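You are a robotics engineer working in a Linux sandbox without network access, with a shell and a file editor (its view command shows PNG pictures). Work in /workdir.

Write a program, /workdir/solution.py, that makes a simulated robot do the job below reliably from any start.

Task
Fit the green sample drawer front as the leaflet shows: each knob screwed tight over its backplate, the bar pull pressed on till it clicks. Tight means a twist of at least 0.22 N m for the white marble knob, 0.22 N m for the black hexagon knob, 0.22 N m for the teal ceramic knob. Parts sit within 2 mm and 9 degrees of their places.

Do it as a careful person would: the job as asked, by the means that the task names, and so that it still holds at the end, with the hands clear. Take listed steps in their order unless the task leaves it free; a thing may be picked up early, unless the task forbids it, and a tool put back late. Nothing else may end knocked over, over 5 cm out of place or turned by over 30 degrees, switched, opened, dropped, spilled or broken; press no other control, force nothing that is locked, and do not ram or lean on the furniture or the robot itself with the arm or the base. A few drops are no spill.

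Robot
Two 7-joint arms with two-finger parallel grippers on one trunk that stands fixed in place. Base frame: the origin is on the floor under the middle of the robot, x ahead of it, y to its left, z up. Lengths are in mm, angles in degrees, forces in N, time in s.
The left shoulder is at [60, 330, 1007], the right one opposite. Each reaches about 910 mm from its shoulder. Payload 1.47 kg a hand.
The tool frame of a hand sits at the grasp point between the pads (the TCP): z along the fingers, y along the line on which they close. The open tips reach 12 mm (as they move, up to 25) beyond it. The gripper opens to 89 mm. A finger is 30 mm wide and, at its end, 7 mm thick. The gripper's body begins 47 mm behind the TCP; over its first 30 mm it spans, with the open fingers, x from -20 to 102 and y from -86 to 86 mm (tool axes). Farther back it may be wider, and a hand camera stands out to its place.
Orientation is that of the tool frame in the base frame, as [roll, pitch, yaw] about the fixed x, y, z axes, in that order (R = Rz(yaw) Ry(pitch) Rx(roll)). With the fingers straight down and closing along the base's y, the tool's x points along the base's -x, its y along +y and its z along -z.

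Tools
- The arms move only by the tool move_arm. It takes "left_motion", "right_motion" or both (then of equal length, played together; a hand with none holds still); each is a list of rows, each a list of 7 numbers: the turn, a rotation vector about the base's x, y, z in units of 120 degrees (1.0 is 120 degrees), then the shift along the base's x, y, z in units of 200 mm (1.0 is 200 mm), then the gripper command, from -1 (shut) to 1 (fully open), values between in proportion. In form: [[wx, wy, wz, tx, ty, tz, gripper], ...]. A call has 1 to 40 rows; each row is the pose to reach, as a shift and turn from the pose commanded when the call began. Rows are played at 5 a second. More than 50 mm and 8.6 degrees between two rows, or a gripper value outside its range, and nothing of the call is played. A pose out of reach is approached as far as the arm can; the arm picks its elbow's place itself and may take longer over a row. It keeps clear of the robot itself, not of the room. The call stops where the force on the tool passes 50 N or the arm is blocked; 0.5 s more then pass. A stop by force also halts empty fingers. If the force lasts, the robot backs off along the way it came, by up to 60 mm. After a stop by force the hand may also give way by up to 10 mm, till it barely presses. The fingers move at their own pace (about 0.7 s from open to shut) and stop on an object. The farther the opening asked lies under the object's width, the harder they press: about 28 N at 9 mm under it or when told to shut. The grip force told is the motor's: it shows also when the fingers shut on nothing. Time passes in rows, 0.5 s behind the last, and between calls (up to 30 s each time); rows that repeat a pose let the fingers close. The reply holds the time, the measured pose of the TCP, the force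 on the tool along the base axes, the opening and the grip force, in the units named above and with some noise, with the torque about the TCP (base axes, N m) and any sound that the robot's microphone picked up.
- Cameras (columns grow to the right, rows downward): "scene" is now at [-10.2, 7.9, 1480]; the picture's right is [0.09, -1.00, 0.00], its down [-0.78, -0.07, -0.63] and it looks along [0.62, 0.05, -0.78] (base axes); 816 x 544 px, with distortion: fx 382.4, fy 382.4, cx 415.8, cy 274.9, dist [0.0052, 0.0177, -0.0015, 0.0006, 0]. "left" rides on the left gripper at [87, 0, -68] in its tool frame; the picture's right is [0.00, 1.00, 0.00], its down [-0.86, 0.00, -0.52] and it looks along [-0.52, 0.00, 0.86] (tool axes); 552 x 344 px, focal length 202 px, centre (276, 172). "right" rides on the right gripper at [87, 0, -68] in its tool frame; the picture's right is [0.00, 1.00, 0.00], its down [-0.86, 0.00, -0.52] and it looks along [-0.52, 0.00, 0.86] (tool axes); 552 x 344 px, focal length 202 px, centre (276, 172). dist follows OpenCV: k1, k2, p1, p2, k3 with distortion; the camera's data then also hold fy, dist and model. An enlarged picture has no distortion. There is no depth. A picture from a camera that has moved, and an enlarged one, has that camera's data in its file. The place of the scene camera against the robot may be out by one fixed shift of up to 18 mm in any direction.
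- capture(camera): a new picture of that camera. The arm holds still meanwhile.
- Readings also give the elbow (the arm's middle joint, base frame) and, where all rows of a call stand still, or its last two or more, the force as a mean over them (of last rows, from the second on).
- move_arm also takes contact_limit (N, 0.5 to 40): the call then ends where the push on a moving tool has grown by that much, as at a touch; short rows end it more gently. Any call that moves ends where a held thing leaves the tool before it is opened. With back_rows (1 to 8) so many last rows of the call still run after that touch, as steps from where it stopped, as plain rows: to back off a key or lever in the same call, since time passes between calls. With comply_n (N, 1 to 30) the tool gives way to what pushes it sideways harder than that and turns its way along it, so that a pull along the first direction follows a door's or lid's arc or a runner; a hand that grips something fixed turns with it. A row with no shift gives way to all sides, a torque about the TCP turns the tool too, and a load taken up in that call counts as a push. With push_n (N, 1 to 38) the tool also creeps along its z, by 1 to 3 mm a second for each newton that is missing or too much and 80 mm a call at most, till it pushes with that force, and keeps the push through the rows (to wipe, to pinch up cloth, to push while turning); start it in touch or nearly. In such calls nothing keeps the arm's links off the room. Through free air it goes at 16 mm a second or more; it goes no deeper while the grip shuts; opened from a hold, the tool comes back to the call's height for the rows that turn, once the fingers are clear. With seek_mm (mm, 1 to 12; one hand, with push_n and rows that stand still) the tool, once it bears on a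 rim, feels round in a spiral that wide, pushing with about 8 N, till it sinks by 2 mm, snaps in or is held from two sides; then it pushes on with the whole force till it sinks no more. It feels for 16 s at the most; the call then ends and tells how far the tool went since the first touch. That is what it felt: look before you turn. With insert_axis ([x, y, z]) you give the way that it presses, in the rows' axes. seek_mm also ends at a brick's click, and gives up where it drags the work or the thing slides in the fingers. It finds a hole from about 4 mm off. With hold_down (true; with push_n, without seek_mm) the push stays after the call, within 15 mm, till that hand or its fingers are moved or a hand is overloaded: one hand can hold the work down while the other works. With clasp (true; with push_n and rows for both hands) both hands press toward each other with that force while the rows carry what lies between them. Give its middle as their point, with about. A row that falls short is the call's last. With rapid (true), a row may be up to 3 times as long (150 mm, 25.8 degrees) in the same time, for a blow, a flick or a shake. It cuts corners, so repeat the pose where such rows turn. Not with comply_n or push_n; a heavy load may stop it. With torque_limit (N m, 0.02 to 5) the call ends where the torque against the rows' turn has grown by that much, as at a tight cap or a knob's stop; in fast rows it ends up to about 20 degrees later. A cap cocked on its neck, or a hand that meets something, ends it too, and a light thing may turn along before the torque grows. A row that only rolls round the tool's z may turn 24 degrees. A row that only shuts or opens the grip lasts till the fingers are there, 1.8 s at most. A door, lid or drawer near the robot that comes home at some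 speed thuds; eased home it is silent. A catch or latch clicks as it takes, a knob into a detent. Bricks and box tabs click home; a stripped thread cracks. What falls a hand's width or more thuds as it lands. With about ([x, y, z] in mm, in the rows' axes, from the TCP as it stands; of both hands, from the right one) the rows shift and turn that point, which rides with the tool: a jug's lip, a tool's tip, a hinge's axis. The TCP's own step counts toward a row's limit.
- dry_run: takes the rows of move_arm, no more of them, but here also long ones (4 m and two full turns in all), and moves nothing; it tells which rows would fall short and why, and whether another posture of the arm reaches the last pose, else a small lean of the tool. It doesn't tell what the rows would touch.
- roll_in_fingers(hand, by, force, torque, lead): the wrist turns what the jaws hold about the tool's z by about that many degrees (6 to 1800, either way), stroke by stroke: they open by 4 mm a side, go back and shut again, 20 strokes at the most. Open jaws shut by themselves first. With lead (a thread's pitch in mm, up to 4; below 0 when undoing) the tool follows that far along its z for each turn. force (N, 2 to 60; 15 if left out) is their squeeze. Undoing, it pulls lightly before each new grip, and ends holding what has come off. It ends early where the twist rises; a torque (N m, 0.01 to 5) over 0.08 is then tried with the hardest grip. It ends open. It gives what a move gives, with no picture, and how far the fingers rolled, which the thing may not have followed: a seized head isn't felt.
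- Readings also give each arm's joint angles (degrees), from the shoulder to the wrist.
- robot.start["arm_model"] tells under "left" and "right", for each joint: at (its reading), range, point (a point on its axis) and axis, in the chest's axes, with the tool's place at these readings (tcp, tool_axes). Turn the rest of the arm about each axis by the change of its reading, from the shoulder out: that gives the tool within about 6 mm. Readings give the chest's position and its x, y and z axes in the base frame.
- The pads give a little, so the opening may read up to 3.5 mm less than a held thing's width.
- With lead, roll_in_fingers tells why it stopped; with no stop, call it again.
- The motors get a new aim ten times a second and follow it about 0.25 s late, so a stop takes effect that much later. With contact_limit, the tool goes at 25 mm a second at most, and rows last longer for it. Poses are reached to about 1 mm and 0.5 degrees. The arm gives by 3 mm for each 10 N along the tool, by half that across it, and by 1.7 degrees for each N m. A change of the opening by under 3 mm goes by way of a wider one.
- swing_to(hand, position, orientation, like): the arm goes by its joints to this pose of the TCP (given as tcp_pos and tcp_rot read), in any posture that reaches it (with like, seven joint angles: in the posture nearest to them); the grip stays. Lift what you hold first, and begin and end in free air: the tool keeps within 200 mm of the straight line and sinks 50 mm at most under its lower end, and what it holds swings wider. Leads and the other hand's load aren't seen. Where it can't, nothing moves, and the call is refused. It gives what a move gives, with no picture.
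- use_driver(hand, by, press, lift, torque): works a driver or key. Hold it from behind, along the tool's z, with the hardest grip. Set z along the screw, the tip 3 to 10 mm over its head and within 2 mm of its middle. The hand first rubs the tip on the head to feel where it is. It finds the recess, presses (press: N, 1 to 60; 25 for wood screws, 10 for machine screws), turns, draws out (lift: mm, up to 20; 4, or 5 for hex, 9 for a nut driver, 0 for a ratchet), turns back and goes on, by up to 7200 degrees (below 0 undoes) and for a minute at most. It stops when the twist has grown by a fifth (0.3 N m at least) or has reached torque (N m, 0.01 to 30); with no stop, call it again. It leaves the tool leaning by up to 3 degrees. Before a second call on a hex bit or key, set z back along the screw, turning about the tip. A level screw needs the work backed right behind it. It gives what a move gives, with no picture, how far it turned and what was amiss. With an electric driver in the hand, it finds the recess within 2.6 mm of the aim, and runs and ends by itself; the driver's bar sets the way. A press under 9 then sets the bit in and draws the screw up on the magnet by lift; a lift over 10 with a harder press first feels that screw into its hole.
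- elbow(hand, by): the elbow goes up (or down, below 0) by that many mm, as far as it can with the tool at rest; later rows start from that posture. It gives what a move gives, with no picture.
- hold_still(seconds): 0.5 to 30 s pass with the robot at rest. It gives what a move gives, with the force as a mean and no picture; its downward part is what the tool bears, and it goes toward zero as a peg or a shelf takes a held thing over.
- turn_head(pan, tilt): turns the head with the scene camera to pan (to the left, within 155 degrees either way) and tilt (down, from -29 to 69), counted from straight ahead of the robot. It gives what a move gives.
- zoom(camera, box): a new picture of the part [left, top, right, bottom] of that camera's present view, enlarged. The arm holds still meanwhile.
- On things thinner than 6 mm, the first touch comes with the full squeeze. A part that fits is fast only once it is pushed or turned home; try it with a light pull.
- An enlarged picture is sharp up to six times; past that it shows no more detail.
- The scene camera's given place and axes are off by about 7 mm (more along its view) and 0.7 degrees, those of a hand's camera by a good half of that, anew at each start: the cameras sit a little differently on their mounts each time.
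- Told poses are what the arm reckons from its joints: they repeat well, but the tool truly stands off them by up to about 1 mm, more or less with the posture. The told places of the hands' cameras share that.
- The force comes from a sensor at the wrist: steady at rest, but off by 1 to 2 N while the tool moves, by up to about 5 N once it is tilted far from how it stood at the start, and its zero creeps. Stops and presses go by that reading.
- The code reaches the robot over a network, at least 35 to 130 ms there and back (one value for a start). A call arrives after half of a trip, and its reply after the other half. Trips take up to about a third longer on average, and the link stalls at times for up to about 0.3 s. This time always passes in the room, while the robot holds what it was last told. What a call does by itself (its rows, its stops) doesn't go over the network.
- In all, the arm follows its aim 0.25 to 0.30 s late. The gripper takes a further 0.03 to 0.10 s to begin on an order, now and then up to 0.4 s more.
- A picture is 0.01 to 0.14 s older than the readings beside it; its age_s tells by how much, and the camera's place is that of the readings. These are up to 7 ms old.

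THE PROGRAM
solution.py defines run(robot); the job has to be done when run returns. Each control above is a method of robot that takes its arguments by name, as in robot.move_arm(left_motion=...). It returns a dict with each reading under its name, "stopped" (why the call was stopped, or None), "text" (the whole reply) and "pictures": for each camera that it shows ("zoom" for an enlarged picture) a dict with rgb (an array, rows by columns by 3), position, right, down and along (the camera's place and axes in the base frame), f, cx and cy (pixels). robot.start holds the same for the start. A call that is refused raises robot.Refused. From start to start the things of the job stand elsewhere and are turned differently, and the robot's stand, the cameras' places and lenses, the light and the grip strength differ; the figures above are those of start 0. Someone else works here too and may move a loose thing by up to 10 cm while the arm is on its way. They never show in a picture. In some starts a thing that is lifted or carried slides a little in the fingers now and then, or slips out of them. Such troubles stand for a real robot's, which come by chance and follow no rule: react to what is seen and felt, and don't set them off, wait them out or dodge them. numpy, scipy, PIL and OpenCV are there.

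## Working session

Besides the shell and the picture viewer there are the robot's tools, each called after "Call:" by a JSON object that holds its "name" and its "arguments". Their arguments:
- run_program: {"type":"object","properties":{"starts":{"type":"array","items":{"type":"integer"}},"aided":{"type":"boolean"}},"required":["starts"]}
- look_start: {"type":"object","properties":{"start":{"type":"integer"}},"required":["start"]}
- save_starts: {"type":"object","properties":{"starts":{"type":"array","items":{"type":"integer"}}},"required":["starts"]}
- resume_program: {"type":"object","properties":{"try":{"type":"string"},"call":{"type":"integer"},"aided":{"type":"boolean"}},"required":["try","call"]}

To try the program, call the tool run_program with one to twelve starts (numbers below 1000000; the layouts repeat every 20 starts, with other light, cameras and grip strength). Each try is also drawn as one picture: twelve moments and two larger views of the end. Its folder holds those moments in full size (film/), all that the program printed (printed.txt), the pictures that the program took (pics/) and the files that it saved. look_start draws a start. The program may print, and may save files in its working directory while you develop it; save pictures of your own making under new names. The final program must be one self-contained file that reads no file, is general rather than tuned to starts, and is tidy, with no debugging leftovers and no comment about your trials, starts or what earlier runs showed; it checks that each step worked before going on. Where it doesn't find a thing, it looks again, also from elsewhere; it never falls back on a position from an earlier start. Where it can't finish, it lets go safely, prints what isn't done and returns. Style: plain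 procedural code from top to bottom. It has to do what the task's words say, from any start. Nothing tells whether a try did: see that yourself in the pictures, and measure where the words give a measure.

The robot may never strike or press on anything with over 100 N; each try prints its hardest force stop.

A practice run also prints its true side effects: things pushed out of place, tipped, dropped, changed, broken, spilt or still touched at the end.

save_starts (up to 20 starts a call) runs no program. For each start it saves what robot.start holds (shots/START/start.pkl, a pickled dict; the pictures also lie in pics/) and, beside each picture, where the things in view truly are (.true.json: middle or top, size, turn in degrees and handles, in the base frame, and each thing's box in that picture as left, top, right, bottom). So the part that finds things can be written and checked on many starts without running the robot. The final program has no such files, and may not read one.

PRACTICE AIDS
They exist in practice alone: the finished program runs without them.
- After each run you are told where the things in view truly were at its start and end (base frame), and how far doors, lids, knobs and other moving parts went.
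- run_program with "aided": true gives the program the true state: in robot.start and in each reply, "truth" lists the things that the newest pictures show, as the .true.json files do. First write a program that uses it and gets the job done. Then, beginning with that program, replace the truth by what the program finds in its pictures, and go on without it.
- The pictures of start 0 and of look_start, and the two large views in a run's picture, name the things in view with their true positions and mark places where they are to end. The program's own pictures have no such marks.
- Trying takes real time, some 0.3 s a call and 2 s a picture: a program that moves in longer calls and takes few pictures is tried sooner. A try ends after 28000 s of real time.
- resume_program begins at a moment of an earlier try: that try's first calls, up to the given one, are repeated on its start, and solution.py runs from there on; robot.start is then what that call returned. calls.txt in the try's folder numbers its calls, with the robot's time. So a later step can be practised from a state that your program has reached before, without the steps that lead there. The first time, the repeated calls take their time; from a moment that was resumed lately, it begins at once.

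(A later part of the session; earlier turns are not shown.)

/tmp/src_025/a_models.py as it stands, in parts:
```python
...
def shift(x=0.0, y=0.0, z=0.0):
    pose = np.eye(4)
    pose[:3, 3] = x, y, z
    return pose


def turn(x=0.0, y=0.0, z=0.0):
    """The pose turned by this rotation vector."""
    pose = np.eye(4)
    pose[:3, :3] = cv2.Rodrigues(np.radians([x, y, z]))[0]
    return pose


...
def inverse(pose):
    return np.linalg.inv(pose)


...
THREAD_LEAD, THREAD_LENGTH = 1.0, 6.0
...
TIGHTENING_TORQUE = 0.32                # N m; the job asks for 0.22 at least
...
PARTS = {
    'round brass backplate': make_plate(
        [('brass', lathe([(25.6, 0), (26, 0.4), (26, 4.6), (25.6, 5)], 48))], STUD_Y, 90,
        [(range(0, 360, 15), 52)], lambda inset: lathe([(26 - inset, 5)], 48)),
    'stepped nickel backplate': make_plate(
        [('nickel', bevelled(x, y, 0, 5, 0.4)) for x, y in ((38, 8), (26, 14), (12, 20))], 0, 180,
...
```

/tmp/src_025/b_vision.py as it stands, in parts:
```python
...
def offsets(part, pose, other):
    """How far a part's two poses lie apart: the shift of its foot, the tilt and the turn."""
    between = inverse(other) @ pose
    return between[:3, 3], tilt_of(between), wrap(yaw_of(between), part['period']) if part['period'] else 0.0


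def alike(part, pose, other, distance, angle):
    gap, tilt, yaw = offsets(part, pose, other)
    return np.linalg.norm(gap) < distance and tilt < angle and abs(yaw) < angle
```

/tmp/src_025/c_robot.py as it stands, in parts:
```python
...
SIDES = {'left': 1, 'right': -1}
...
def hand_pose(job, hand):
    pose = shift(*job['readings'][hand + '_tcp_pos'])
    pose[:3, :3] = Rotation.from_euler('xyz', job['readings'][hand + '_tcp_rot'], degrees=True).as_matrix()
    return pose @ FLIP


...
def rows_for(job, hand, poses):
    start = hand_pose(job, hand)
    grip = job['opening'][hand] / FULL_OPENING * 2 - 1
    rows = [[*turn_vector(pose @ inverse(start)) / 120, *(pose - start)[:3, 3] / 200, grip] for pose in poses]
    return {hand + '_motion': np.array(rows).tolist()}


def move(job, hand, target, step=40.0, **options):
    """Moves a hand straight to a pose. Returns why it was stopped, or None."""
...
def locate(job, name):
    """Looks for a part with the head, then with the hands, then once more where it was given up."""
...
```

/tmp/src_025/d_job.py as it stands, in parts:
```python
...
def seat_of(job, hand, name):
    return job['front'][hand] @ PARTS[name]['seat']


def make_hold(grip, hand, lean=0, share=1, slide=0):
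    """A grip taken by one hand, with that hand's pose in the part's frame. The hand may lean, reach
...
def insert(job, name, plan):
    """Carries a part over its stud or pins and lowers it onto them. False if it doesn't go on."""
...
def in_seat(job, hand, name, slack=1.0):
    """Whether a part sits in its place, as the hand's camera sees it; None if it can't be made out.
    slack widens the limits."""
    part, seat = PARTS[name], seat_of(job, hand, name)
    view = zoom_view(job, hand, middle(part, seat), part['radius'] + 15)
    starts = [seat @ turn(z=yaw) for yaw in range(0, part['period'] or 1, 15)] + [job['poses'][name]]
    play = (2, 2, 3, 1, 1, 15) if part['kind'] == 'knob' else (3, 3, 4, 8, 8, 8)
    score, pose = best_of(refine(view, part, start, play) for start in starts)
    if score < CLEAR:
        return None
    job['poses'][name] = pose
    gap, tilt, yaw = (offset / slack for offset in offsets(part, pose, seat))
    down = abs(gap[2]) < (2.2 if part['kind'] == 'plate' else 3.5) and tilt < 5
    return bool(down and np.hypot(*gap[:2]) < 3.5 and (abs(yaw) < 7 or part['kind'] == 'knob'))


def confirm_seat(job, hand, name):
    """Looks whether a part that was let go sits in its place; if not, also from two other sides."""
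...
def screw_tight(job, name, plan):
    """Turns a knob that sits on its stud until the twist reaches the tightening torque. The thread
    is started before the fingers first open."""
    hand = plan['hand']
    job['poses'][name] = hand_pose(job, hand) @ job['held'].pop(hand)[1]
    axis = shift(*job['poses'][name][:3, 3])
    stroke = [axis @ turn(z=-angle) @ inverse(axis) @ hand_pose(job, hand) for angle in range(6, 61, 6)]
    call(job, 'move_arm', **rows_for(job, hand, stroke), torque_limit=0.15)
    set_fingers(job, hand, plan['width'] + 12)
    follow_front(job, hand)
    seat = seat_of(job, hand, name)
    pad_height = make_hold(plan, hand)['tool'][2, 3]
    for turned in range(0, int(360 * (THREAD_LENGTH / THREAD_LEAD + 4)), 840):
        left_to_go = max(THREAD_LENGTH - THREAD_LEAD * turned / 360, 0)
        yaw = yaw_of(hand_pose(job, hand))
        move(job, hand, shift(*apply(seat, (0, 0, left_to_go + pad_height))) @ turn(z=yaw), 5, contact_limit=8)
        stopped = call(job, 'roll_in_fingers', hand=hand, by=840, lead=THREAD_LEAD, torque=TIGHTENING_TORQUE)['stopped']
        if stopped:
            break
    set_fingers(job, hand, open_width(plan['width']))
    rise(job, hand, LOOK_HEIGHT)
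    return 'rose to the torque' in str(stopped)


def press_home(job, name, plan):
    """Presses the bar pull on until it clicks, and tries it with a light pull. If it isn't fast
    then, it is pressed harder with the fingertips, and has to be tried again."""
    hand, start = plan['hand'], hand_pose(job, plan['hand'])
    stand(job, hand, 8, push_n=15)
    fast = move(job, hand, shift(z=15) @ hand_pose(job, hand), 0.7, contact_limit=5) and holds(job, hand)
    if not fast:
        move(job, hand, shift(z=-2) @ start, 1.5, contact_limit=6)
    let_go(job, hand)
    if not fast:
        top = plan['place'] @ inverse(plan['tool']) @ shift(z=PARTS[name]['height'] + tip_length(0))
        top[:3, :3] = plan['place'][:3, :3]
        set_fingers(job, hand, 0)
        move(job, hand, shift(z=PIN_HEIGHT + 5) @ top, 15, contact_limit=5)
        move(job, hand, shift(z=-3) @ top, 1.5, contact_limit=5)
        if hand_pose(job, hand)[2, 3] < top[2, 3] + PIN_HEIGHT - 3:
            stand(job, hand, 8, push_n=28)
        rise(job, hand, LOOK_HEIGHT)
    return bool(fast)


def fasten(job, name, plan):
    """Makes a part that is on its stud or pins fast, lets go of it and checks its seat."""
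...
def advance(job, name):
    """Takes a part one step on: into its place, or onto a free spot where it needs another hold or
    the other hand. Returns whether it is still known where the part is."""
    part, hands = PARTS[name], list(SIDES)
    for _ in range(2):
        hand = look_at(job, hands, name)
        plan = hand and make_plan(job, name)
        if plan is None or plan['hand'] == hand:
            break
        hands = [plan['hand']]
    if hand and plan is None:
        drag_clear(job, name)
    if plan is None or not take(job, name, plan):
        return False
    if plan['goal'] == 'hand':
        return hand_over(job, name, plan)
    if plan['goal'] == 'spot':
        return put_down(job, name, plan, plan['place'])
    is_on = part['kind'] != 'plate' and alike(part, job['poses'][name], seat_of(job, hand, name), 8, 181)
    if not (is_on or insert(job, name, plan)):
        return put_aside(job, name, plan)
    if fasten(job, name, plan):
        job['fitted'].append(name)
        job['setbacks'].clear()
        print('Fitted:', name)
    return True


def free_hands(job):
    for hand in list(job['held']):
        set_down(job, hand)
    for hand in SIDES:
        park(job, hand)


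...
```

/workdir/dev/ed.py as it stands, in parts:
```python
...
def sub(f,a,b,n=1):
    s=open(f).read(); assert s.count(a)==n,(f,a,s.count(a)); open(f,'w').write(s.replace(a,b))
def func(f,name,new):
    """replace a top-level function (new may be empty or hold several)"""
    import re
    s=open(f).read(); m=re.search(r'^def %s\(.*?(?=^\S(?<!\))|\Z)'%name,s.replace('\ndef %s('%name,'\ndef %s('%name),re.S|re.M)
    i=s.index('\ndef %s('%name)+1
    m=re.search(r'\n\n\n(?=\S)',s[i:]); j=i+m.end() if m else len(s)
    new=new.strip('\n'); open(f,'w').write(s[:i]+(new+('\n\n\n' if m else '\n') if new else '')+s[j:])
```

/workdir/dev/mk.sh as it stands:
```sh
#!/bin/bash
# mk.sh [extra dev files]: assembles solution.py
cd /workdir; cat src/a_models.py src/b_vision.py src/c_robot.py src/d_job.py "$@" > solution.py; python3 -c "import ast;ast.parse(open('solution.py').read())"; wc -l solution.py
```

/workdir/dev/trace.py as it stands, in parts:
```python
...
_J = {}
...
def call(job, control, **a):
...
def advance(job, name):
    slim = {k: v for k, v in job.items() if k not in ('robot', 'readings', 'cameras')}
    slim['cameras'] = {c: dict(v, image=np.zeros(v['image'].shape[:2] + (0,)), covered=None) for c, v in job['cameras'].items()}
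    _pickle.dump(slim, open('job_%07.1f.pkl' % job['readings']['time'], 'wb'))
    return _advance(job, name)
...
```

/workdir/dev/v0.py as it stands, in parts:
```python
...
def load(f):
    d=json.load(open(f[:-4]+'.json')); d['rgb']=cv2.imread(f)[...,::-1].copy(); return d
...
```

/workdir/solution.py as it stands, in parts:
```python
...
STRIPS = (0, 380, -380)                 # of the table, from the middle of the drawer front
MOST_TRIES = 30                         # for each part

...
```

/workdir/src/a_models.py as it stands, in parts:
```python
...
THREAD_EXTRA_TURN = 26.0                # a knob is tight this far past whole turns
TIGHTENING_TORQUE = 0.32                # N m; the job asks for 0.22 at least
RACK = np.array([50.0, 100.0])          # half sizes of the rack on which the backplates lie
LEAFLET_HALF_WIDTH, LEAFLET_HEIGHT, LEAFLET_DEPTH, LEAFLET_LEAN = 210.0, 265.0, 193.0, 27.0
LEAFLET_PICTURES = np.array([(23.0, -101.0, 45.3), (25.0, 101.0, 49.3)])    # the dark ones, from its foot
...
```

Call:
{"name": "resume_program", "arguments": {"try": "025_start44", "call": 274, "aided": true}}

```text
start 44: the program ran to its end; ended at 846 s after 57 calls; force stops 0; side effects: hardware black is still touched; picture: runs/036_start44/film.png
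truly, at the start (base frame, mm): round brass backplate middle [660.0, 353.0, 757.0], turned -90.0 degrees; stepped nickel backplate middle [664.0, 495.0, 757.0], turned -91.0 degrees; copper octagon backplate middle [661.0, 430.0, 757.0], turned -91.0 degrees; white marble knob middle [718.0, -241.0, 755.0], turned -156.0 degrees; black hexagon knob middle [588.0, -397.0, 756.0], turned -62.0 degrees; teal ceramic knob middle [574.0, -192.0, 756.0], turned -123.0 degrees; brass bar pull middle [483.0, -101.0, 756.0], turned -77.0 degrees
truly, at the end (base frame, mm): round brass backplate middle [648.0, 214.0, 766.0], turned -89.0 degrees; stepped nickel backplate middle [647.0, 100.0, 766.0], turned -90.0 degrees; copper octagon backplate middle [648.0, -16.0, 766.0], turned -90.0 degrees; white marble knob middle [647.0, 215.0, 784.0], turned 1.0 degrees; black hexagon knob middle [647.0, 100.0, 785.0], turned -32.0 degrees; teal ceramic knob middle [574.0, -192.0, 756.0], turned -123.0 degrees; brass bar pull middle [483.0, -101.0, 756.0], turned -77.0 degrees; sample drawer front middle [614.0, 100.0, 761.0], turned -90.0 degrees; leaflet middle [920.0, 114.0, 873.0], turned -95.0 degrees
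{'name': 'black hexagon knob', 'centre': [647.0, 100.0, 785.0], 'size': [37.0, 32.0, 32.0], 'yaw': -24.0, 'tilt': 0, 'foot_top_z': [769.0, 801.0]}
hand [646.9  99.5 806.6] -144.1 48.5
L 0.04 M0 0.01 hand 28.4 -> 1.2 (25.2) knob 28.0 -> 1.0 M -0.08 open 32.0 stopped in row 17  None
L 0.07 M0 -0.02 hand 28.2 -> -1.4 (22.6) knob 28.0 -> -2.0 M -0.10 open 32.0 stopped in row 18  None
L 0.10 M0 -0.03 hand 28.2 -> -5.6 (18.4) knob 28.0 -> -6.0 M -0.07 open 32.0 stopped in row 21  None
L 0.14 M0 0.02 hand 28.4 -> -11.8 (12.2) knob 28.0 -> -12.0 M -0.14 open 32.0 stopped in row 25  None
L 0.18 M0 -0.06 hand 28.3 -> -17.0 (7.0) knob 28.0 -> -17.0 M -0.03 open 32.0 stopped in row 28  None
L 0.22 M0 -0.01 hand 28.5 -> -18.5 (5.5) knob 28.0 -> -19.0 M -0.24 open 32.0 stopped in row 29  None
L 0.26 M0 -0.05 hand 28.4 -> -20.3 (3.7) knob 28.0 -> -20.0 M -0.28 open 32.0 stopped in row 30  None
L 0.30 M0 -0.05 hand 28.2 -> -22.6 (1.4) knob 28.0 -> -22.0 M -0.27 open 32.0 stopped in row 31  None
L 0.35 M0 -0.05 hand 28.7 -> -25.2 (-1.2) knob 29.0 -> -25.0 M -0.33 open 32.0 stopped in row 34  None
L 0.40 M0 -0.02 hand 28.6 -> -26.2 (-2.2) knob 29.0 -> -26.0 M -0.05 open 32.0 stopped in row 33  None
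L 0.45 M0 -0.01 hand 28.1 -> -28.1 (-4.1) knob 28.0 -> -28.0 M -0.05 open 32.0 stopped in row 35  None
L 0.50 M0 0.00 hand 28.2 -> -29.8 (-5.8) knob 28.0 -> -29.0 M 0.02 open 32.0 stopped in row 36  None
L 0.60 M0 0.00 hand 28.1 -> -33.4 (-9.4) knob 28.0 -> -32.0 M -0.08 open 32.5 stopped in row 38  None
```

Call:
{"name": "resume_program", "arguments": {"try": "025_start44", "call": 219, "aided": true}}

```text
start 44: the program ran to its end; ended at 616 s after 57 calls; force stops 0; side effects: hardware marble is still touched; picture: runs/037_start44/film.png
truly, at the start (base frame, mm): round brass backplate middle [660.0, 353.0, 757.0], turned -90.0 degrees; stepped nickel backplate middle [664.0, 495.0, 757.0], turned -91.0 degrees; copper octagon backplate middle [661.0, 430.0, 757.0], turned -91.0 degrees; white marble knob middle [718.0, -241.0, 755.0], turned -156.0 degrees; black hexagon knob middle [588.0, -397.0, 756.0], turned -62.0 degrees; teal ceramic knob middle [574.0, -192.0, 756.0], turned -123.0 degrees; brass bar pull middle [483.0, -101.0, 756.0], turned -77.0 degrees
truly, at the end (base frame, mm): round brass backplate middle [648.0, 214.0, 766.0], turned -89.0 degrees; stepped nickel backplate middle [647.0, 100.0, 766.0], turned -90.0 degrees; copper octagon backplate middle [648.0, -16.0, 766.0], turned -90.0 degrees; white marble knob middle [647.0, 215.0, 784.0], turned -1.0 degrees; black hexagon knob middle [588.0, -397.0, 756.0], turned -62.0 degrees; teal ceramic knob middle [574.0, -192.0, 756.0], turned -123.0 degrees; brass bar pull middle [483.0, -101.0, 756.0], turned -77.0 degrees; sample drawer front middle [615.0, 100.0, 761.0], turned -90.0 degrees; leaflet middle [920.0, 114.0, 873.0], turned -95.0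 degrees
{'name': 'white marble knob', 'centre': [647.0, 215.0, 784.0], 'size': [34.0, 34.0, 31.0], 'yaw': 1.0, 'tilt': 0, 'foot_top_z': [769.0, 800.0]}
hand [646.8 214.9 807.9] 13.298690991763248 50.8
L 0.04 M0 0.00 hand 52.9 -> 36.0 (35.0) knob 52.0 -> 36.0 M -0.04 open 34.0 stopped in row 11  None
L 0.07 M0 -0.01 hand 53.1 -> 27.0 (26.0) knob 53.0 -> 27.0 M -0.06 open 34.0 stopped in row 16  None
L 0.10 M0 -0.03 hand 53.3 -> 20.8 (19.8) knob 53.0 -> 20.0 M -0.08 open 34.0 stopped in row 20  None
L 0.14 M0 -0.04 hand 53.4 -> 16.1 (15.1) knob 53.0 -> 16.0 M -0.10 open 34.0 stopped in row 23  None
L 0.18 M0 0.02 hand 53.2 -> 12.2 (11.2) knob 53.0 -> 12.0 M -0.11 open 34.0 stopped in row 25  None
L 0.22 M0 -0.03 hand 53.2 -> 10.7 (9.7) knob 53.0 -> 10.0 M -0.02 open 34.0 stopped in row 26  None
L 0.26 M0 0.01 hand 53.2 -> 7.2 (6.2) knob 53.0 -> 7.0 M -0.24 open 34.0 stopped in row 28  None
L 0.30 M0 0.02 hand 53.5 -> 5.6 (4.6) knob 53.0 -> 6.0 M -0.02 open 34.0 stopped in row 29  None
L 0.35 M0 0.01 hand 53.4 -> 3.4 (2.4) knob 53.0 -> 4.0 M -0.16 open 33.7 stopped in row 31  None
L 0.40 M0 -0.01 hand 53.3 -> 2.0 (1.0) knob 54.0 -> 3.0 M -0.01 open 33.7 stopped in row 31  None
L 0.45 M0 -0.02 hand 53.4 -> -8.3 (-9.3) knob 54.0 -> 1.0 M -0.10 open 33.2 stopped in row 38  None
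L 0.50 M0 -0.04 hand 53.6 -> -12.2 (-13.2) knob 63.0 -> -1.0 M -0.36 open 33.7 stopped in row 40  None
L 0.60 M0 -0.05 hand 53.8 -> -13.4 (-14.4) knob 63.0 -> -1.0 M 0.47 open 33.7  None
```

Call:
{"name": "resume_program", "arguments": {"try": "025_start44", "call": 310, "aided": true}}

```text
start 44: the program ran to its end; ended at 1035 s after 57 calls; force stops 0; side effects: hardware teal is still touched; picture: runs/038_start44/film.png
truly, at the start (base frame, mm): round brass backplate middle [660.0, 353.0, 757.0], turned -90.0 degrees; stepped nickel backplate middle [664.0, 495.0, 757.0], turned -91.0 degrees; copper octagon backplate middle [661.0, 430.0, 757.0], turned -91.0 degrees; white marble knob middle [718.0, -241.0, 755.0], turned -156.0 degrees; black hexagon knob middle [588.0, -397.0, 756.0], turned -62.0 degrees; teal ceramic knob middle [574.0, -192.0, 756.0], turned -123.0 degrees; brass bar pull middle [483.0, -101.0, 756.0], turned -77.0 degrees
truly, at the end (base frame, mm): round brass backplate middle [647.0, 214.0, 766.0], turned -89.0 degrees; stepped nickel backplate middle [647.0, 100.0, 766.0], turned -90.0 degrees; copper octagon backplate middle [647.0, -16.0, 766.0], turned -90.0 degrees; white marble knob middle [647.0, 214.0, 784.0], turned 1.0 degrees; black hexagon knob middle [647.0, 99.0, 785.0], turned -24.0 degrees; teal ceramic knob middle [647.0, -16.0, 785.0], turned -155.0 degrees; brass bar pull middle [483.0, -101.0, 756.0], turned -77.0 degrees; sample drawer front middle [614.0, 99.0, 761.0], turned -90.0 degrees; leaflet middle [920.0, 114.0, 873.0], turned -95.0 degrees
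{'name': 'teal ceramic knob', 'centre': [647.0, -16.0, 785.0], 'size': [35.0, 35.0, 33.0], 'yaw': -152.0, 'tilt': 0, 'foot_top_z': [769.0, 802.0]}
hand [647.  -16.  806.5] 40.4 51.2
L 0.04 M0 -0.03 hand 80.1 -> 76.3 (48.3) knob -100.0 -> -103.0 M -0.03 open 34.9 stopped in row 3 ( None
L 0.07 M0 -0.02 hand 80.2 -> 57.5 (29.5) knob -99.0 -> -122.0 M -0.05 open 34.9 stopped in row 15  None
L 0.10 M0 -0.02 hand 80.1 -> 48.9 (20.9) knob -100.0 -> -131.0 M -0.08 open 34.9 stopped in row 19  None
L 0.14 M0 0.02 hand 80.1 -> 42.4 (14.4) knob -100.0 -> -137.0 M -0.09 open 34.9 stopped in row 23  None
L 0.18 M0 -0.02 hand 80.2 -> 40.6 (12.6) knob -99.0 -> -139.0 M -0.15 open 34.9 stopped in row 24  None
L 0.22 M0 0.01 hand 80.1 -> 38.3 (10.3) knob -100.0 -> -141.0 M -0.13 open 34.9 stopped in row 26  None
L 0.26 M0 -0.01 hand 80.4 -> 35.9 (7.9) knob -99.0 -> -143.0 M -0.19 open 34.9 stopped in row 27  None
L 0.30 M0 -0.01 hand 80.0 -> 34.2 (6.2) knob -99.0 -> -145.0 M -0.27 open 34.9 stopped in row 28  None
L 0.35 M0 -0.02 hand 80.3 -> 31.4 (3.4) knob -99.0 -> -147.0 M -0.09 open 34.9 stopped in row 30  None
L 0.40 M0 -0.01 hand 80.3 -> 29.5 (1.5) knob -99.0 -> -149.0 M -0.19 open 34.9 stopped in row 31  None
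L 0.45 M0 -0.02 hand 80.2 -> 27.1 (-0.9) knob -98.0 -> -150.0 M 0.01 open 34.9 stopped in row 33  None
L 0.50 M0 -0.01 hand 80.1 -> 23.3 (-4.7) knob -98.0 -> -152.0 M -0.33 open 34.9 stopped in row 35  None
L 0.60 M0 -0.03 hand 80.4 -> 13.4 (-14.6) knob -96.0 -> -154.0 M 0.47 open 34.9  None
```

```bash
cd /workdir && cat > dev/x8.py <<'E'

def _hex(job, h):
    r = call(job, 'capture', camera=h)
    return min((t for t in r['truth'] if 'knob' in t['name']), key=lambda t: np.linalg.norm(t['centre'] - hand_pose(job, h)[:3, 3]))
def _show(job, h, s=''):
    t = _hex(job, h); r = job['readings']
    print(s, r[h + '_tcp_pos'], r[h + '_tcp_rot'], 'F', r[h + '_force'], 'M', r[h + '_moment'], t['centre'], t['foot_top_z'], t['yaw'], t['tilt'])
def run(robot):
    job = dict(robot=robot, readings=dict(robot.start), opening=dict.fromkeys(SIDES, 0.0), held={})
    _J['job'] = job
    h = min(SIDES, key=lambda h: hand_pose(job, h)[2, 3])
    print(robot.start['text'])
    _show(job, h)
    for k in range(8):
        call(job, 'move_arm', **rows_for(job, h, [hand_pose(job, h) @ turn(z=-4)]))
        _show(job, h)
    move(job, h, shift(z=6) @ hand_pose(job, h), 0.5, contact_limit=4)
    _show(job, h, 'pull')
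E
dev/mk.sh dev/trace.py dev/x8.py; for f in runs/02[2457]_*/detail.txt; do grep -B2 -A1 "insert True foot 1[0-2]\|insert True foot 9" $f | grep -A3 "push_n': 5}.*open 3[12]" | grep "move" | grep pos | sed -E 's/.*pos (\[[^]]*\]) rot (\[[^]]*\]) F (\[[^]]*\]).*/\1 \2 \3/' | tr '\n' '|'; echo; done | grep . | head -40
```

```text
1709 solution.py
[646.3, 100.1, 812.6] [-179.9, -0.1, -3.8] [-2.0, 0.7, 3.7]|[647.2, 101.3, 812.5] [-179.9, -0.1, -63.8] [-1.8, 0.7, 3.8]|
[648.8, -0.8, 811.2] [-179.4, -0.3, -3.8] [-1.4, 0.7, 4.0]|[648.9, -0.4, 811.1] [-179.3, -0.3, -63.7] [-5.4, -1.9, 5.4]|
[697.6, 51.3, 811.7] [179.9, -0.5, -4.2] [-3.5, -1.1, 4.3]|[697.9, 51.6, 811.5] [179.8, -0.6, -63.9] [-4.5, -1.2, 4.2]|
[647.9, 149.0, 811.0] [-179.6, -0.8, -4.2] [-4.1, 0.7, 4.3]|[648.1, 149.2, 810.8] [-179.7, -0.7, -64.2] [-4.4, 1.6, 4.2]|
[596.2, 49.3, 811.6] [-179.9, -0.2, -4.2] [-1.4, -0.9, 3.6]|[596.8, 49.9, 811.4] [-179.8, -0.2, -63.8] [0.3, 0.9, 3.4]|
[649.0, 0.5, 812.8] [179.9, 0.0, -4.3] [-0.8, -0.5, 3.7]|[648.4, -0.3, 812.4] [179.9, 0.0, -63.9] [-1.0, -0.7, 3.9]|
[648.0, 51.5, 813.1] [179.9, -0.3, 55.8] [-2.1, -1.0, 4.3]|[648.6, 50.8, 812.8] [-180.0, -0.1, -3.9] [-2.5, -0.5, 2.9]|
[647.8, 100.7, 811.3] [179.9, -0.2, -3.9] [-1.3, 0.1, -1.2]|[648.1, 101.0, 811.2] [179.8, -0.3, -63.9] [-0.3, 1.6, -2.3]|
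[648.5, 99.8, 811.5] [-179.8, -0.3, -3.9] [-2.3, 1.7, 4.5]|[648.1, 99.4, 811.3] [-179.8, -0.6, -64.1] [-1.5, 1.2, 2.9]|
[696.9, 0.3, 811.2] [-179.8, 0.0, -4.4] [0.5, -0.2, 4.3]|[697.0, 0.7, 811.0] [-179.8, -0.2, -64.1] [0.4, -0.1, 3.2]|
[597.5, 149.3, 813.0] [179.6, -0.4, -4.2] [-1.8, 2.6, 4.6]|[597.6, 149.1, 812.8] [179.6, -0.3, -64.0] [-2.0, 2.8, 4.2]|
[597.9, 49.2, 812.5] [179.6, -0.9, -3.3] [-3.2, 3.8, 5.3]|[597.8, 48.8, 812.2] [179.7, -0.9, -63.3] [-2.0, 2.7, 3.6]|
[601.1, 50.5, 811.4] [179.6, -0.2, -4.1] [-1.6, -0.9, 4.6]|[600.4, 49.1, 811.1] [179.6, -0.1, -64.0] [-3.7, -1.4, 4.0]|
[597.5, -49.2, 811.0] [180.0, -0.2, -3.9] [-3.9, -3.0, 5.3]|[597.7, -48.9, 810.9] [180.0, -0.4, -63.6] [-6.3, -3.7, 4.4]|
[698.7, 100.0, 812.3] [-179.7, -0.4, -3.8] [-2.4, 0.9, 3.7]|[698.6, 99.8, 812.1] [180.0, -0.3, -63.7] [-5.4, 0.3, 4.9]|
[647.6, 49.2, 811.3] [179.3, -0.1, -4.0] [-1.3, -0.9, 4.7]|[648.1, 49.5, 811.1] [179.3, -0.1, -63.9] [-1.3, 0.0, 3.7]|
[648.1, 100.6, 812.1] [179.8, -0.9, -4.2] [-2.0, -0.1, 5.1]|[647.6, 100.2, 811.6] [180.0, -0.9, -63.9] [-3.4, -1.5, 3.9]|
[648.3, 99.6, 811.9] [-179.7, -1.1, -3.4] [-5.5, 1.4, 5.0]|[648.2, 99.5, 811.7] [-179.8, -1.1, -63.5] [-5.6, -0.1, 4.5]|
[699.1, 49.0, 811.9] [179.5, -0.4, -4.0] [-2.9, 3.1, 4.2]|[698.9, 48.5, 811.8] [179.6, -0.6, -63.7] [-5.7, 3.9, 4.2]|
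[649.6, 149.9, 812.1] [179.9, -0.2, -4.0] [-2.1, -0.3, 4.3]|[649.1, 149.0, 811.8] [179.9, -0.1, -63.8] [-1.4, 0.0, 3.5]|
[646.9, 100.0, 811.5] [179.8, -0.2, -3.9] [-2.9, 0.9, 4.2]|[647.3, 100.2, 811.3] [179.8, -0.1, -63.9] [-3.4, 2.3, 5.3]|
[595.1, 50.8, 811.8] [-179.7, -0.2, -3.8] [-3.1, -1.2, 4.0]|[595.5, 51.5, 811.4] [-179.8, -0.3, -63.6] [-1.0, -0.7, 3.8]|
[647.4, 0.2, 811.5] [-179.7, -0.3, -3.8] [-2.6, -1.7, 4.2]|[647.5, 0.5, 811.3] [-179.7, -0.3, -63.7] [-2.7, -2.3, 4.5]|
[647.2, 49.8, 814.9] [-180.0, -0.1, -3.6] [-0.5, -0.6, 3.2]|[647.3, 49.9, 814.7] [-180.0, -0.1, -63.4] [-1.7, -1.3, 3.1]|
[646.6, 99.4, 811.9] [179.9, -0.8, -4.2] [0.3, 1.3, -1.1]|[646.9, 99.7, 811.7] [179.9, -0.6, -63.9] [-0.8, 2.8, -1.9]|
[648.1, 99.4, 812.2] [-179.7, -0.6, -4.2] [-2.4, 0.8, 3.6]|[648.3, 99.9, 812.1] [-179.5, -0.6, -64.1] [-2.0, 0.6, 3.8]|
[649.5, 98.2, 812.5] [179.6, -0.3, -4.3] [-2.1, 1.9, 4.1]|[649.2, 97.3, 812.3] [179.6, -0.2, -64.3] [-4.8, 1.8, 4.5]|
[698.1, 0.6, 811.8] [-180.0, -0.3, -4.0] [-0.7, -0.5, 4.8]|[698.1, 0.6, 811.6] [-179.9, -0.3, -64.0] [-0.8, -0.7, 3.6]|
[596.0, 150.2, 813.0] [179.7, -0.6, -4.5] [-1.6, -2.5, 3.5]|[596.9, 151.4, 812.6] [179.7, -0.9, -64.4] [-1.8, -1.3, 3.7]|
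[599.6, 50.4, 814.3] [-180.0, -0.5, -4.0] [-2.6, -1.7, 4.4]|[599.3, 50.0, 814.1] [-180.0, -0.4, -63.7] [-5.0, -3.0, 5.8]|
[648.8, 50.0, 810.9] [-179.8, -0.4, -3.9] [-2.4, -1.3, 5.1]|[648.9, 49.8, 810.6] [180.0, -0.4, -64.0] [-5.9, -4.0, 6.0]|
[596.7, 49.2, 810.8] [179.9, -0.4, -3.9] [-2.4, -1.4, 4.7]|[596.9, 50.2, 810.3] [179.8, -0.6, -64.0] [-2.1, -1.4, 3.6]|
[598.4, -50.7, 812.4] [179.9, -0.7, -3.9] [-1.5, 1.2, 4.8]|[598.4, -50.9, 812.2] [179.9, -0.6, -63.7] [-4.2, -1.0, 4.7]|
```

Call:
{"name": "resume_program", "arguments": {"try": "026_start1056", "call": 216, "aided": true}}

```text
start 1056: the program ran to its end; ended at 510 s after 19 calls; force stops 0; side effects: hardware black is still touched; picture: runs/039_start1056/film.png
truly, at the start (base frame, mm): round brass backplate middle [610.0, 203.0, 757.0], turned -90.0 degrees; stepped nickel backplate middle [610.0, 347.0, 757.0], turned -90.0 degrees; copper octagon backplate middle [610.0, 275.0, 757.0], turned -90.0 degrees; white marble knob middle [560.0, -331.0, 755.0], turned 103.0 degrees; black hexagon knob middle [732.0, -389.0, 756.0], turned -159.0 degrees; teal ceramic knob middle [683.0, -314.0, 756.0], turned 25.0 degrees; brass bar pull middle [477.0, -339.0, 756.0], turned -56.0 degrees; sample drawer front middle [565.0, -50.0, 761.0], turned -90.0 degrees
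truly, at the end (base frame, mm): round brass backplate middle [599.0, 65.0, 766.0], turned -89.0 degrees; stepped nickel backplate middle [599.0, -49.0, 766.0], turned -90.0 degrees; copper octagon backplate middle [599.0, -164.0, 766.0], turned -90.0 degrees; white marble knob middle [599.0, 66.0, 784.0], turned 79.0 degrees; black hexagon knob middle [599.0, -49.0, 791.0], turned 144.0 degrees; teal ceramic knob middle [683.0, -314.0, 756.0], turned 25.0 degrees; brass bar pull middle [477.0, -339.0, 756.0], turned -56.0 degrees; sample drawer front middle [566.0, -49.0, 761.0], turned -90.0 degrees; leaflet middle [942.0, 63.0, 873.0], turned -98.0 degrees
time: 499.6
left_tcp_pos: [340.0, 430.1, 1120.8]
left_tcp_rot: [-179.8, -0.2, 0.2]
left_force: [0.1, 0.2, -0.3]
left_mean force: [0.18, 0.08, -0.2]
left_moment: [-0.02, 0.02, -0.01]
left_opening: 64.2
left_finger_force: 0.1
left_joint angles: [-15.0, -34.0, -3.0, 122.2, -1.8, 91.5, -17.4]
left_elbow: [-57.1, 301.2, 1278.9]
right_tcp_pos: [599.8, -48.9, 812.9]
right_tcp_rot: [-179.9, -0.6, -4.1]
right_force: [-0.5, 0.3, -0.8]
right_mean force: [-1.23, -0.21, 1.69]
right_moment: [-0.08, 0.04, -0.01]
right_opening: 31.9
right_finger_force: 28.3
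right_joint angles: [25.3, 36.0, 2.8, 92.8, -2.4, 50.7, 33.1]
right_elbow: [253.1, -236.0, 1213.0]
right joints allow a turn about the tool's z of: [170.0, -230.0]
chest position: [-0.1, -0.1, 1006.8]
chest axes: [[1.0, 0.0, 0.0], [0.0, 1.0, 0.0], [0.0, 0.0, 1.0]]
head pan, tilt: [0.0, 48.1]
 [599.8, -48.9, 812.9] [-179.9, -0.6, -4.1] F [-0.5, 0.3, -0.8] M [-0.08, 0.04, -0.01] [599.0, -49.0, 791.0] [775.0, 807.0] 176.0 0
 [599.8, -49.0, 812.9] [-179.9, -0.5, -7.8] F [-0.3, 0.5, -0.7] M [-0.08, 0.04, 0.0] [599.0, -49.0, 791.0] [775.0, 807.0] 172.0 0
 [599.8, -49.0, 813.3] [-179.9, -0.5, -11.7] F [0.2, 0.3, -0.9] M [-0.04, 0.04, -0.02] [599.0, -49.0, 791.0] [775.0, 807.0] 168.0 0
 [599.6, -49.2, 813.3] [-179.9, -0.5, -15.9] F [0.3, 0.5, -0.7] M [-0.07, 0.04, 0.0] [599.0, -49.0, 792.0] [776.0, 808.0] 164.0 0
 [599.3, -49.1, 812.7] [-179.9, -0.4, -19.9] F [-0.9, 0.3, -1.3] M [-0.05, 0.02, 0.02] [599.0, -49.0, 791.0] [775.0, 807.0] 160.0 0
 [599.3, -49.1, 812.7] [-179.9, -0.4, -23.9] F [-3.5, -0.4, -1.4] M [0.0, -0.01, 0.03] [599.0, -49.0, 791.0] [775.0, 807.0] 156.0 0
 [599.3, -49.1, 812.7] [-179.9, -0.4, -27.9] F [-2.8, -0.4, -1.5] M [-0.04, -0.04, 0.03] [599.0, -49.0, 791.0] [775.0, 807.0] 152.0 0
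 [599.3, -49.2, 812.7] [-179.8, -0.3, -31.7] F [-2.6, 0.2, -1.6] M [-0.25, 0.01, 0.03] [599.0, -49.0, 791.0] [775.0, 807.0] 148.0 0
 [599.4, -49.1, 812.7] [-179.9, -0.3, -35.8] F [-3.3, 0.1, -1.7] M [-0.06, -0.03, 0.03] [599.0, -49.0, 791.0] [775.0, 807.0] 144.0 0
pull [599.4, -49.1, 812.7] [-179.9, -0.3, -35.8] F [-2.0, 0.4, -1.7] M [-0.08, 0.07, 0.03] [599.0, -49.0, 791.0] [775.0, 807.0] 144.0 0
```

```bash
cd /workdir && cat dev/ed.py && ls runs/027_start1056/*.pkl && python3 - <<'E'
import sys; sys.path.insert(0,'dev')
from ed import *
sub(D, """    stroke = [axis @ turn(z=-angle) @ inverse(axis) @ hand_pose(job, hand) for angle in range(6, 61, 6)]
    call(job, 'move_arm', **rows_for(job, hand, stroke), torque_limit=0.15)
""", """    stroke = [axis @ turn(z=-angle) @ inverse(axis) @ hand_pose(job, hand) for angle in (0, 0, *range(3, 61, 3))]
    call(job, 'move_arm', **rows_for(job, hand, stroke), push_n=6, torque_limit=0.15)
""")
sub(D, """    is started before the fingers first open.\"\"\"""", """    is started under a light push before the fingers first open.\"\"\"""")
sub(D, "    return bool(down and np.hypot(*gap[:2]) < 3.5 and (abs(yaw) < 7 or part['kind'] == 'knob'))", "    return bool(down and np.hypot(*gap[:2]) < 3.5 and abs(yaw) < ASKEW)")
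sub(C, "MOST_TRIES = 30 ", "ASKEW = 8.0                             # a part turned this far in its seat is fitted anew\nMOST_TRIES = 30 ")
sub(D, """def press_home(job, name, plan):""", '''def unscrew(job, hand):
    """Turns a knob off its stud, so that its thread can be started at another angle."""
    for _ in range(0, int(360 * (THREAD_LENGTH / THREAD_LEAD + 4)), 840):
        reply = call(job, 'roll_in_fingers', hand=hand, by=-840, lead=-THREAD_LEAD, torque=3 * TIGHTENING_TORQUE)
        print(reply['text'])
        if reply['stopped']:
            break
    return 'off' in str(reply['stopped'])


def press_home(job, name, plan):''')
sub(D, """    is_on = part['kind'] != 'plate' and alike(part, job['poses'][name], seat_of(job, hand, name), 8, 181)
    if not (is_on or insert(job, name, plan)):
""", """    gap, _, yaw = offsets(part, job['poses'][name], seat_of(job, hand, name))
    is_on = part['kind'] != 'plate' and np.linalg.norm(gap) < 8
    if is_on and part['kind'] == 'knob' and abs(yaw) > ASKEW - 1:
        is_on = not unscrew(job, hand)
    if not (is_on or insert(job, name, plan)):
""")
E
cat > dev/x5.py <<'E'

_RESUME = '027_start1056'
def run(robot):
    import glob
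    f = sorted(glob.glob('/workdir/runs/%s/job_*.pkl' % _RESUME))[4]
    job = dict(_pickle.load(open(f, 'rb')), robot=robot, readings=dict(robot.start)); _J['job'] = job
    name = 'black hexagon knob'
    print(job['fitted'])
    job['poses'][name] = seat_of(job, 'right', name)
    print(confirm_seat(job, 'right', name))
    known = True
    for k in range(3):
        if not known: locate(job, name)
        known = advance(job, name)
        if name in job['fitted']: break
    free_hands(job)
E
dev/mk.sh dev/trace.py dev/x5.py
```

```text
A,B,C,D=['/workdir/src/%s.py'%n for n in ('a_models','b_vision','c_robot','d_job')]
def sub(f,a,b,n=1):
    s=open(f).read(); assert s.count(a)==n,(f,a,s.count(a)); open(f,'w').write(s.replace(a,b))
def func(f,name,new):
    """replace a top-level function (new may be empty or hold several)"""
    import re
    s=open(f).read(); m=re.search(r'^def %s\(.*?(?=^\S(?<!\))|\Z)'%name,s.replace('\ndef %s('%name,'\ndef %s('%name),re.S|re.M)
    i=s.index('\ndef %s('%name)+1
    m=re.search(r'\n\n\n(?=\S)',s[i:]); j=i+m.end() if m else len(s)
    new=new.strip('\n'); open(f,'w').write(s[:i]+(new+('\n\n\n' if m else '\n') if new else '')+s[j:])
runs/027_start1056/job_00095.3.pkl
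runs/027_start1056/job_00144.3.pkl
runs/027_start1056/job_00174.5.pkl
runs/027_start1056/job_00200.6.pkl
runs/027_start1056/job_00237.0.pkl
runs/027_start1056/job_00436.8.pkl
runs/027_start1056/job_00640.8.pkl
runs/027_start1056/job_00839.2.pkl
1721 solution.py
```

Call:
{"name": "resume_program", "arguments": {"try": "026_start1056", "call": 227, "aided": true}}

```text
start 1056: the program ran to its end; ended at 1102 s after 60 calls; force stops 0; side effects: none; picture: runs/040_start1056/film.png
truly, at the start (base frame, mm): round brass backplate middle [610.0, 203.0, 757.0], turned -90.0 degrees; stepped nickel backplate middle [610.0, 347.0, 757.0], turned -90.0 degrees; copper octagon backplate middle [610.0, 275.0, 757.0], turned -90.0 degrees; white marble knob middle [560.0, -331.0, 755.0], turned 103.0 degrees; black hexagon knob middle [732.0, -389.0, 756.0], turned -159.0 degrees; teal ceramic knob middle [683.0, -314.0, 756.0], turned 25.0 degrees; brass bar pull middle [477.0, -339.0, 756.0], turned -56.0 degrees; sample drawer front middle [565.0, -50.0, 761.0], turned -90.0 degrees
truly, at the end (base frame, mm): round brass backplate middle [599.0, 65.0, 766.0], turned -89.0 degrees; stepped nickel backplate middle [599.0, -49.0, 766.0], turned -90.0 degrees; copper octagon backplate middle [599.0, -164.0, 766.0], turned -90.0 degrees; white marble knob middle [598.0, 66.0, 784.0], turned 79.0 degrees; black hexagon knob middle [598.0, -49.0, 785.0], turned 86.0 degrees; teal ceramic knob middle [683.0, -314.0, 756.0], turned 25.0 degrees; brass bar pull middle [477.0, -339.0, 756.0], turned -56.0 degrees
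.9]
left_tcp_rot: [-179.7, -0.2, 135.2]
left_force: [0.2, -0.1, -0.4]
left_mean force: [0.18, 0.14, -0.53]
left_moment: [0.03, 0.03, -0.01]
left_opening: 47.9
left_finger_force: 0.1
left_joint angles: [48.4, 49.1, -20.3, 73.3, 17.7, 60.9, 161.1]
left_elbow: [242.0, 152.1, 1162.0]
right_tcp_pos: [340.7, -429.9, 1120.6]
right_tcp_rot: [179.9, 0.0, -0.1]
right_force: [0.5, 0.2, 0.5]
right_mean force: [0.54, 0.25, 0.51]
right_moment: [-0.03, 0.09, -0.01]
right_opening: 88.9
right_finger_force: 0.0
right_joint angles: [-3.7, -34.4, -10.4, 121.9, -5.9, 92.0, -12.5]
right_elbow: [-63.0, -331.1, 1278.1]
chest position: [-0.1, -0.1, 1006.8]
chest axes: [[1.0, 0.0, 0.0], [0.0, 1.0, 0.0], [0.0, 0.0, 1.0]]
head pan, tilt: [0.0, 48.1]
fingers rolled: -780.0
strokes: 5
   roll -720.0 it has come off its thread and is still held [599.1, -48.1, 818.3] None
time: 899.4
left_tcp_pos: [599.1, -48.1, 818.3]
left_tcp_rot: [-179.9, -0.1, 135.1]
left_force: [0.2, 0.0, -1.3]
left_moment: [0.01, 0.03, -0.01]
left_opening: 31.9
left_finger_force: 28.3
left_joint angles: [48.9, 48.3, -20.9, 73.6, 17.7, 61.4, 161.0]
left_elbow: [239.0, 153.0, 1164.9]
right_tcp_pos: [340.7, -429.9, 1120.6]
right_tcp_rot: [179.9, 0.0, -0.1]
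right_force: [0.6, 0.1, 0.5]
right_moment: [-0.03, 0.09, -0.02]
right_opening: 88.9
right_finger_force: 0.1
right_joint angles: [-3.7, -34.4, -10.4, 121.9, -5.9, 92.0, -12.5]
right_elbow: [-63.0, -331.1, 1278.1]
chest position: [-0.1, -0.1, 1006.8]
chest axes: [[1.0, 0.0, 0.0], [0.0, 1.0, 0.0], [0.0, 0.0, 1.0]]
head pan, tilt: [0.0, 48.1]
fingers rolled: -720.0
strokes: 5
stopped: it has come off its thread and is still held
   follow [1.5 0.8 0. ] 0.03 err [0.4 0.7] 0.08
[ 910  0.2] in_seat steppe True 0.71 off [-0.4  0.1  0.2] tilt 0.1 yaw -0.0; err [ 0.3  0.9 -0.2] tilt 0.1/0 yaw 0.1
[ 910  0.0] look_in_hand None 0.79 [ -0.9   0.  -38.2] err [-0.6  0.1 -0.5] tilt 0.2/0 yaw 0.0
   ! move_arm  None {'push_n': 5}
[ 916  0.4] insert True foot 11.5 open 31.9
   ! move_arm  None {'push_n': 6, 'torque_limit': 0.15}
   follow [-0.7  0.1 -0.2] 0.03 err [-0.3  0.8] 0.11
   roll 840.0 None [599.4, -48.7, 806.7] None
   roll 840.0 None [598.8, -48.7, 806.1] None
   roll 441.0 the twist at the wrist rose to the torque asked for [598.7, -48.4, 804.8] None
   follow [-0.4 -0.3 -0.3] -0.05 err [0.3 0.5] 0.07
[1093  0.1] in_seat black  True 0.95 off [-0.4  0.   0. ] tilt 0.2 yaw -4.1; err [ 0.3  0.6 -0.9] tilt 0.2/0 yaw -0.0
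Fitted: black hexagon knob
[1102  0.0] swing_home left
```

```bash
cd /workdir && grep -v "^left_\|^right_\|^chest\|^head\|^time" runs/040_start1056/printed.txt | head -24 | cut -c1-170; grep -A3 "insert True" runs/040_start1056/detail.txt | sed -E 's/E\[.*\] J\[[^]]*\]//' | cut -c1-200; python3 - <<'E'
import sys; sys.path.insert(0,'dev')
from ed import *
func(D, 'unscrew', '''
def unscrew(job, hand):
    """Turns a knob off its stud, so that its thread can be started at another angle. Returns whether
    it has come off and is held."""
    for _ in range(0, MOST_TURNING, ROLL):
        stopped = call(job, 'roll_in_fingers', hand=hand, by=-ROLL, lead=-THREAD_LEAD, torque=UNDOING_TORQUE)['stopped']
        if stopped:
            break
    return 'has come off' in str(stopped)
''')
sub(D, "    for turned in range(0, int(360 * (THREAD_LENGTH / THREAD_LEAD + 4)), 840):", "    for turned in range(0, MOST_TURNING, ROLL):")
sub(D, "stopped = call(job, 'roll_in_fingers', hand=hand, by=840, lead=THREAD_LEAD, torque=TIGHTENING_TORQUE)['stopped']", "stopped = call(job, 'roll_in_fingers', hand=hand, by=ROLL, lead=THREAD_LEAD, torque=TIGHTENING_TORQUE)['stopped']")
sub(A, "TIGHTENING_TORQUE = 0.32                # N m; the job asks for 0.22 at least\n", "TIGHTENING_TORQUE = 0.32                # N m; the job asks for 0.22 at least\nUNDOING_TORQUE = 1.0\n")
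sub(C, "ASKEW = 8.0 ", "ROLL, MOST_TURNING = 840, 3600          # of a knob, in one call and in all\nASKEW = 8.0 ")
E
cat > dev/x5.py <<'E'

_RESUME = '027_start1056'
def run(robot):
    import glob
    f = sorted(glob.glob('/workdir/runs/%s/job_*.pkl' % _RESUME))[5]
    job = dict(_pickle.load(open(f, 'rb')), robot=robot, readings=dict(robot.start)); _J['job'] = job
    name, h = 'black hexagon knob', 'right'
    plan = make_hold(PARTS[name]['grips'][0], h)
    job['opening'][h] = 0
    job['held'][h] = name, inverse(plan['tool'])
    print(fasten(job, name, plan))
    free_hands(job)
E
dev/mk.sh dev/trace.py dev/x5.py; awk 'length > 120' src/*.py
```

```text
['round brass backplate', 'stepped nickel backplate', 'copper octagon backplate']
   follow [1.  0.7 0.7] 0.10 err [-0.1 -0.6] 0.18
[ 673  0.1] in_seat black  False 0.98 off [-0.2 -0.  -0. ] tilt 0.1 yaw -14.9; err [ 0.1 -0.5  0. ] tilt 0.1/0 yaw 0.2
   follow [ 0.2  0.4 -0.1] -0.01 err [ 0.2 -0.2] 0.18
[ 676  0.1] in_seat black  False 0.83 off [-0.4 -0.   0.2] tilt 0.2 yaw -14.8; err [ 0.1 -0.   0.1] tilt 0.2/0 yaw 0.4
   follow [-0.1 -0.4  0.1] 0.03 err [ 0.  -0.6] 0.21
[ 681  0.1] in_seat black  False 0.97 off [-0.2  0.2 -0. ] tilt 0.2 yaw -15.2; err [ 0.2 -0.3  0. ] tilt 0.2/0 yaw 0.0
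False
[ 685  0.8] look_at black  right 0.94 [599.  -49.1 768.6] err [-0.  -0.1 -0.4] tilt 0.2/0 yaw 0.1
[ 692  0.8] make_plan left goal=seat lean 0 w 32 cost 0.4 place [598.2 -49.1 806.2] yaw -64 tilt 0
[ 700  0.8] look_at black  left 0.89 [598.8 -48.3 768.2] err [-0.2  0.8 -0.8] tilt 0.2/0 yaw 0.4
[ 700  0.7] make_plan left goal=seat lean 0 w 32 cost 0.4 place [598.2 -49.1 806.2] yaw -64 tilt 0
[ 709  0.0] close_on True left w 32 open 31.9 miss [ 0.1  0.4 -0. ]
   roll -840.0 None [599.3, -47.9, 808.5] None
fingers rolled: -840.0
strokes: 6
   roll -780.0 None [599.7, -48.6, 810.9] None
fingers rolled: -780.0
strokes: 5
   roll -720.0 it has come off its thread and is still held [599.1, -48.1, 818.3] None
fingers rolled: -720.0
strokes: 5
stopped: it has come off its thread and is still held
   follow [1.5 0.8 0. ] 0.03 err [0.4 0.7] 0.08
[ 916  0.4] insert True foot 11.5 open 31.9
      . 920.8 move l  {'left_motion': 22, 'push_n': 6, 'torque_limit': 0.15} pos [599.4, -48.5, 813.1] rot [179.8, 0.0, -123.3] F [-3.2, 2.7, 5.2] open 31.9  
   ! move_arm  None {'push_n': 6, 'torque_limit': 0.15}
      . 922.7 move l  {'left_motion': 3} pos [599.4, -48.5, 813.1] rot [179.8, 0.0, -123.4] F [0.1, 0.1, -0.8] open 44.5  
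1719 solution.py
        stopped = call(job, 'roll_in_fingers', hand=hand, by=ROLL, lead=THREAD_LEAD, torque=TIGHTENING_TORQUE)['stopped']
```

Call:
{"name": "resume_program", "arguments": {"try": "026_start1056", "call": 216, "aided": true}}

```text
start 1056: the program ran to its end; ended at 691 s after 26 calls; force stops 0; side effects: none; picture: runs/041_start1056/film.png
truly, at the start (base frame, mm): round brass backplate middle [610.0, 203.0, 757.0], turned -90.0 degrees; stepped nickel backplate middle [610.0, 347.0, 757.0], turned -90.0 degrees; copper octagon backplate middle [610.0, 275.0, 757.0], turned -90.0 degrees; white marble knob middle [560.0, -331.0, 755.0], turned 103.0 degrees; black hexagon knob middle [732.0, -389.0, 756.0], turned -159.0 degrees; teal ceramic knob middle [683.0, -314.0, 756.0], turned 25.0 degrees; brass bar pull middle [477.0, -339.0, 756.0], turned -56.0 degrees; sample drawer front middle [565.0, -50.0, 761.0], turned -90.0 degrees
truly, at the end (base frame, mm): round brass backplate middle [599.0, 65.0, 766.0], turned -89.0 degrees; stepped nickel backplate middle [599.0, -49.0, 766.0], turned -90.0 degrees; copper octagon backplate middle [599.0, -164.0, 766.0], turned -90.0 degrees; white marble knob middle [599.0, 65.0, 784.0], turned 79.0 degrees; black hexagon knob middle [599.0, -50.0, 785.0], turned 132.0 degrees; teal ceramic knob middle [683.0, -314.0, 756.0], turned 25.0 degrees; brass bar pull middle [477.0, -339.0, 756.0], turned -56.0 degrees
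   ! move_arm  None {'push_n': 6, 'torque_limit': 0.15}
   follow [-0.1  0.9  0.3] 0.10 err [-0.2 -0.5] 0.23
   roll 840.0 None [598.9, -48.8, 808.8] None
   roll 840.0 None [599.1, -49.4, 807.5] None
   roll 441.0 the twist at the wrist rose to the torque asked for [598.6, -49.4, 807.3] None
   follow [0.1 0.3 0.1] -0.02 err [-0.1  0.7] 0.21
[ 676  0.1] in_seat black  False 0.99 off [-0.2 -0.  -0.1] tilt 0.1 yaw -17.7; err [0.1 0.8 0.2] tilt 0.1/0 yaw 0.5
   follow [ 0.2  0.1 -0.5] -0.03 err [0.1 0.9] 0.18
[ 680  0.1] in_seat black  False 0.84 off [-0.3  0.1  0.3] tilt 0.1 yaw -17.8; err [0.2 1.  0.1] tilt 0.1/0 yaw 0.4
   follow [-0.2 -0.2  0.2] 0.03 err [-0.1  0.6] 0.21
[ 684  0.1] in_seat black  False 0.98 off [-0.2  0.1  0. ] tilt 0.2 yaw -18.0; err [0.  0.8 0.1] tilt 0.2/0 yaw 0.2
False
[ 691  0.0] swing_home right
```

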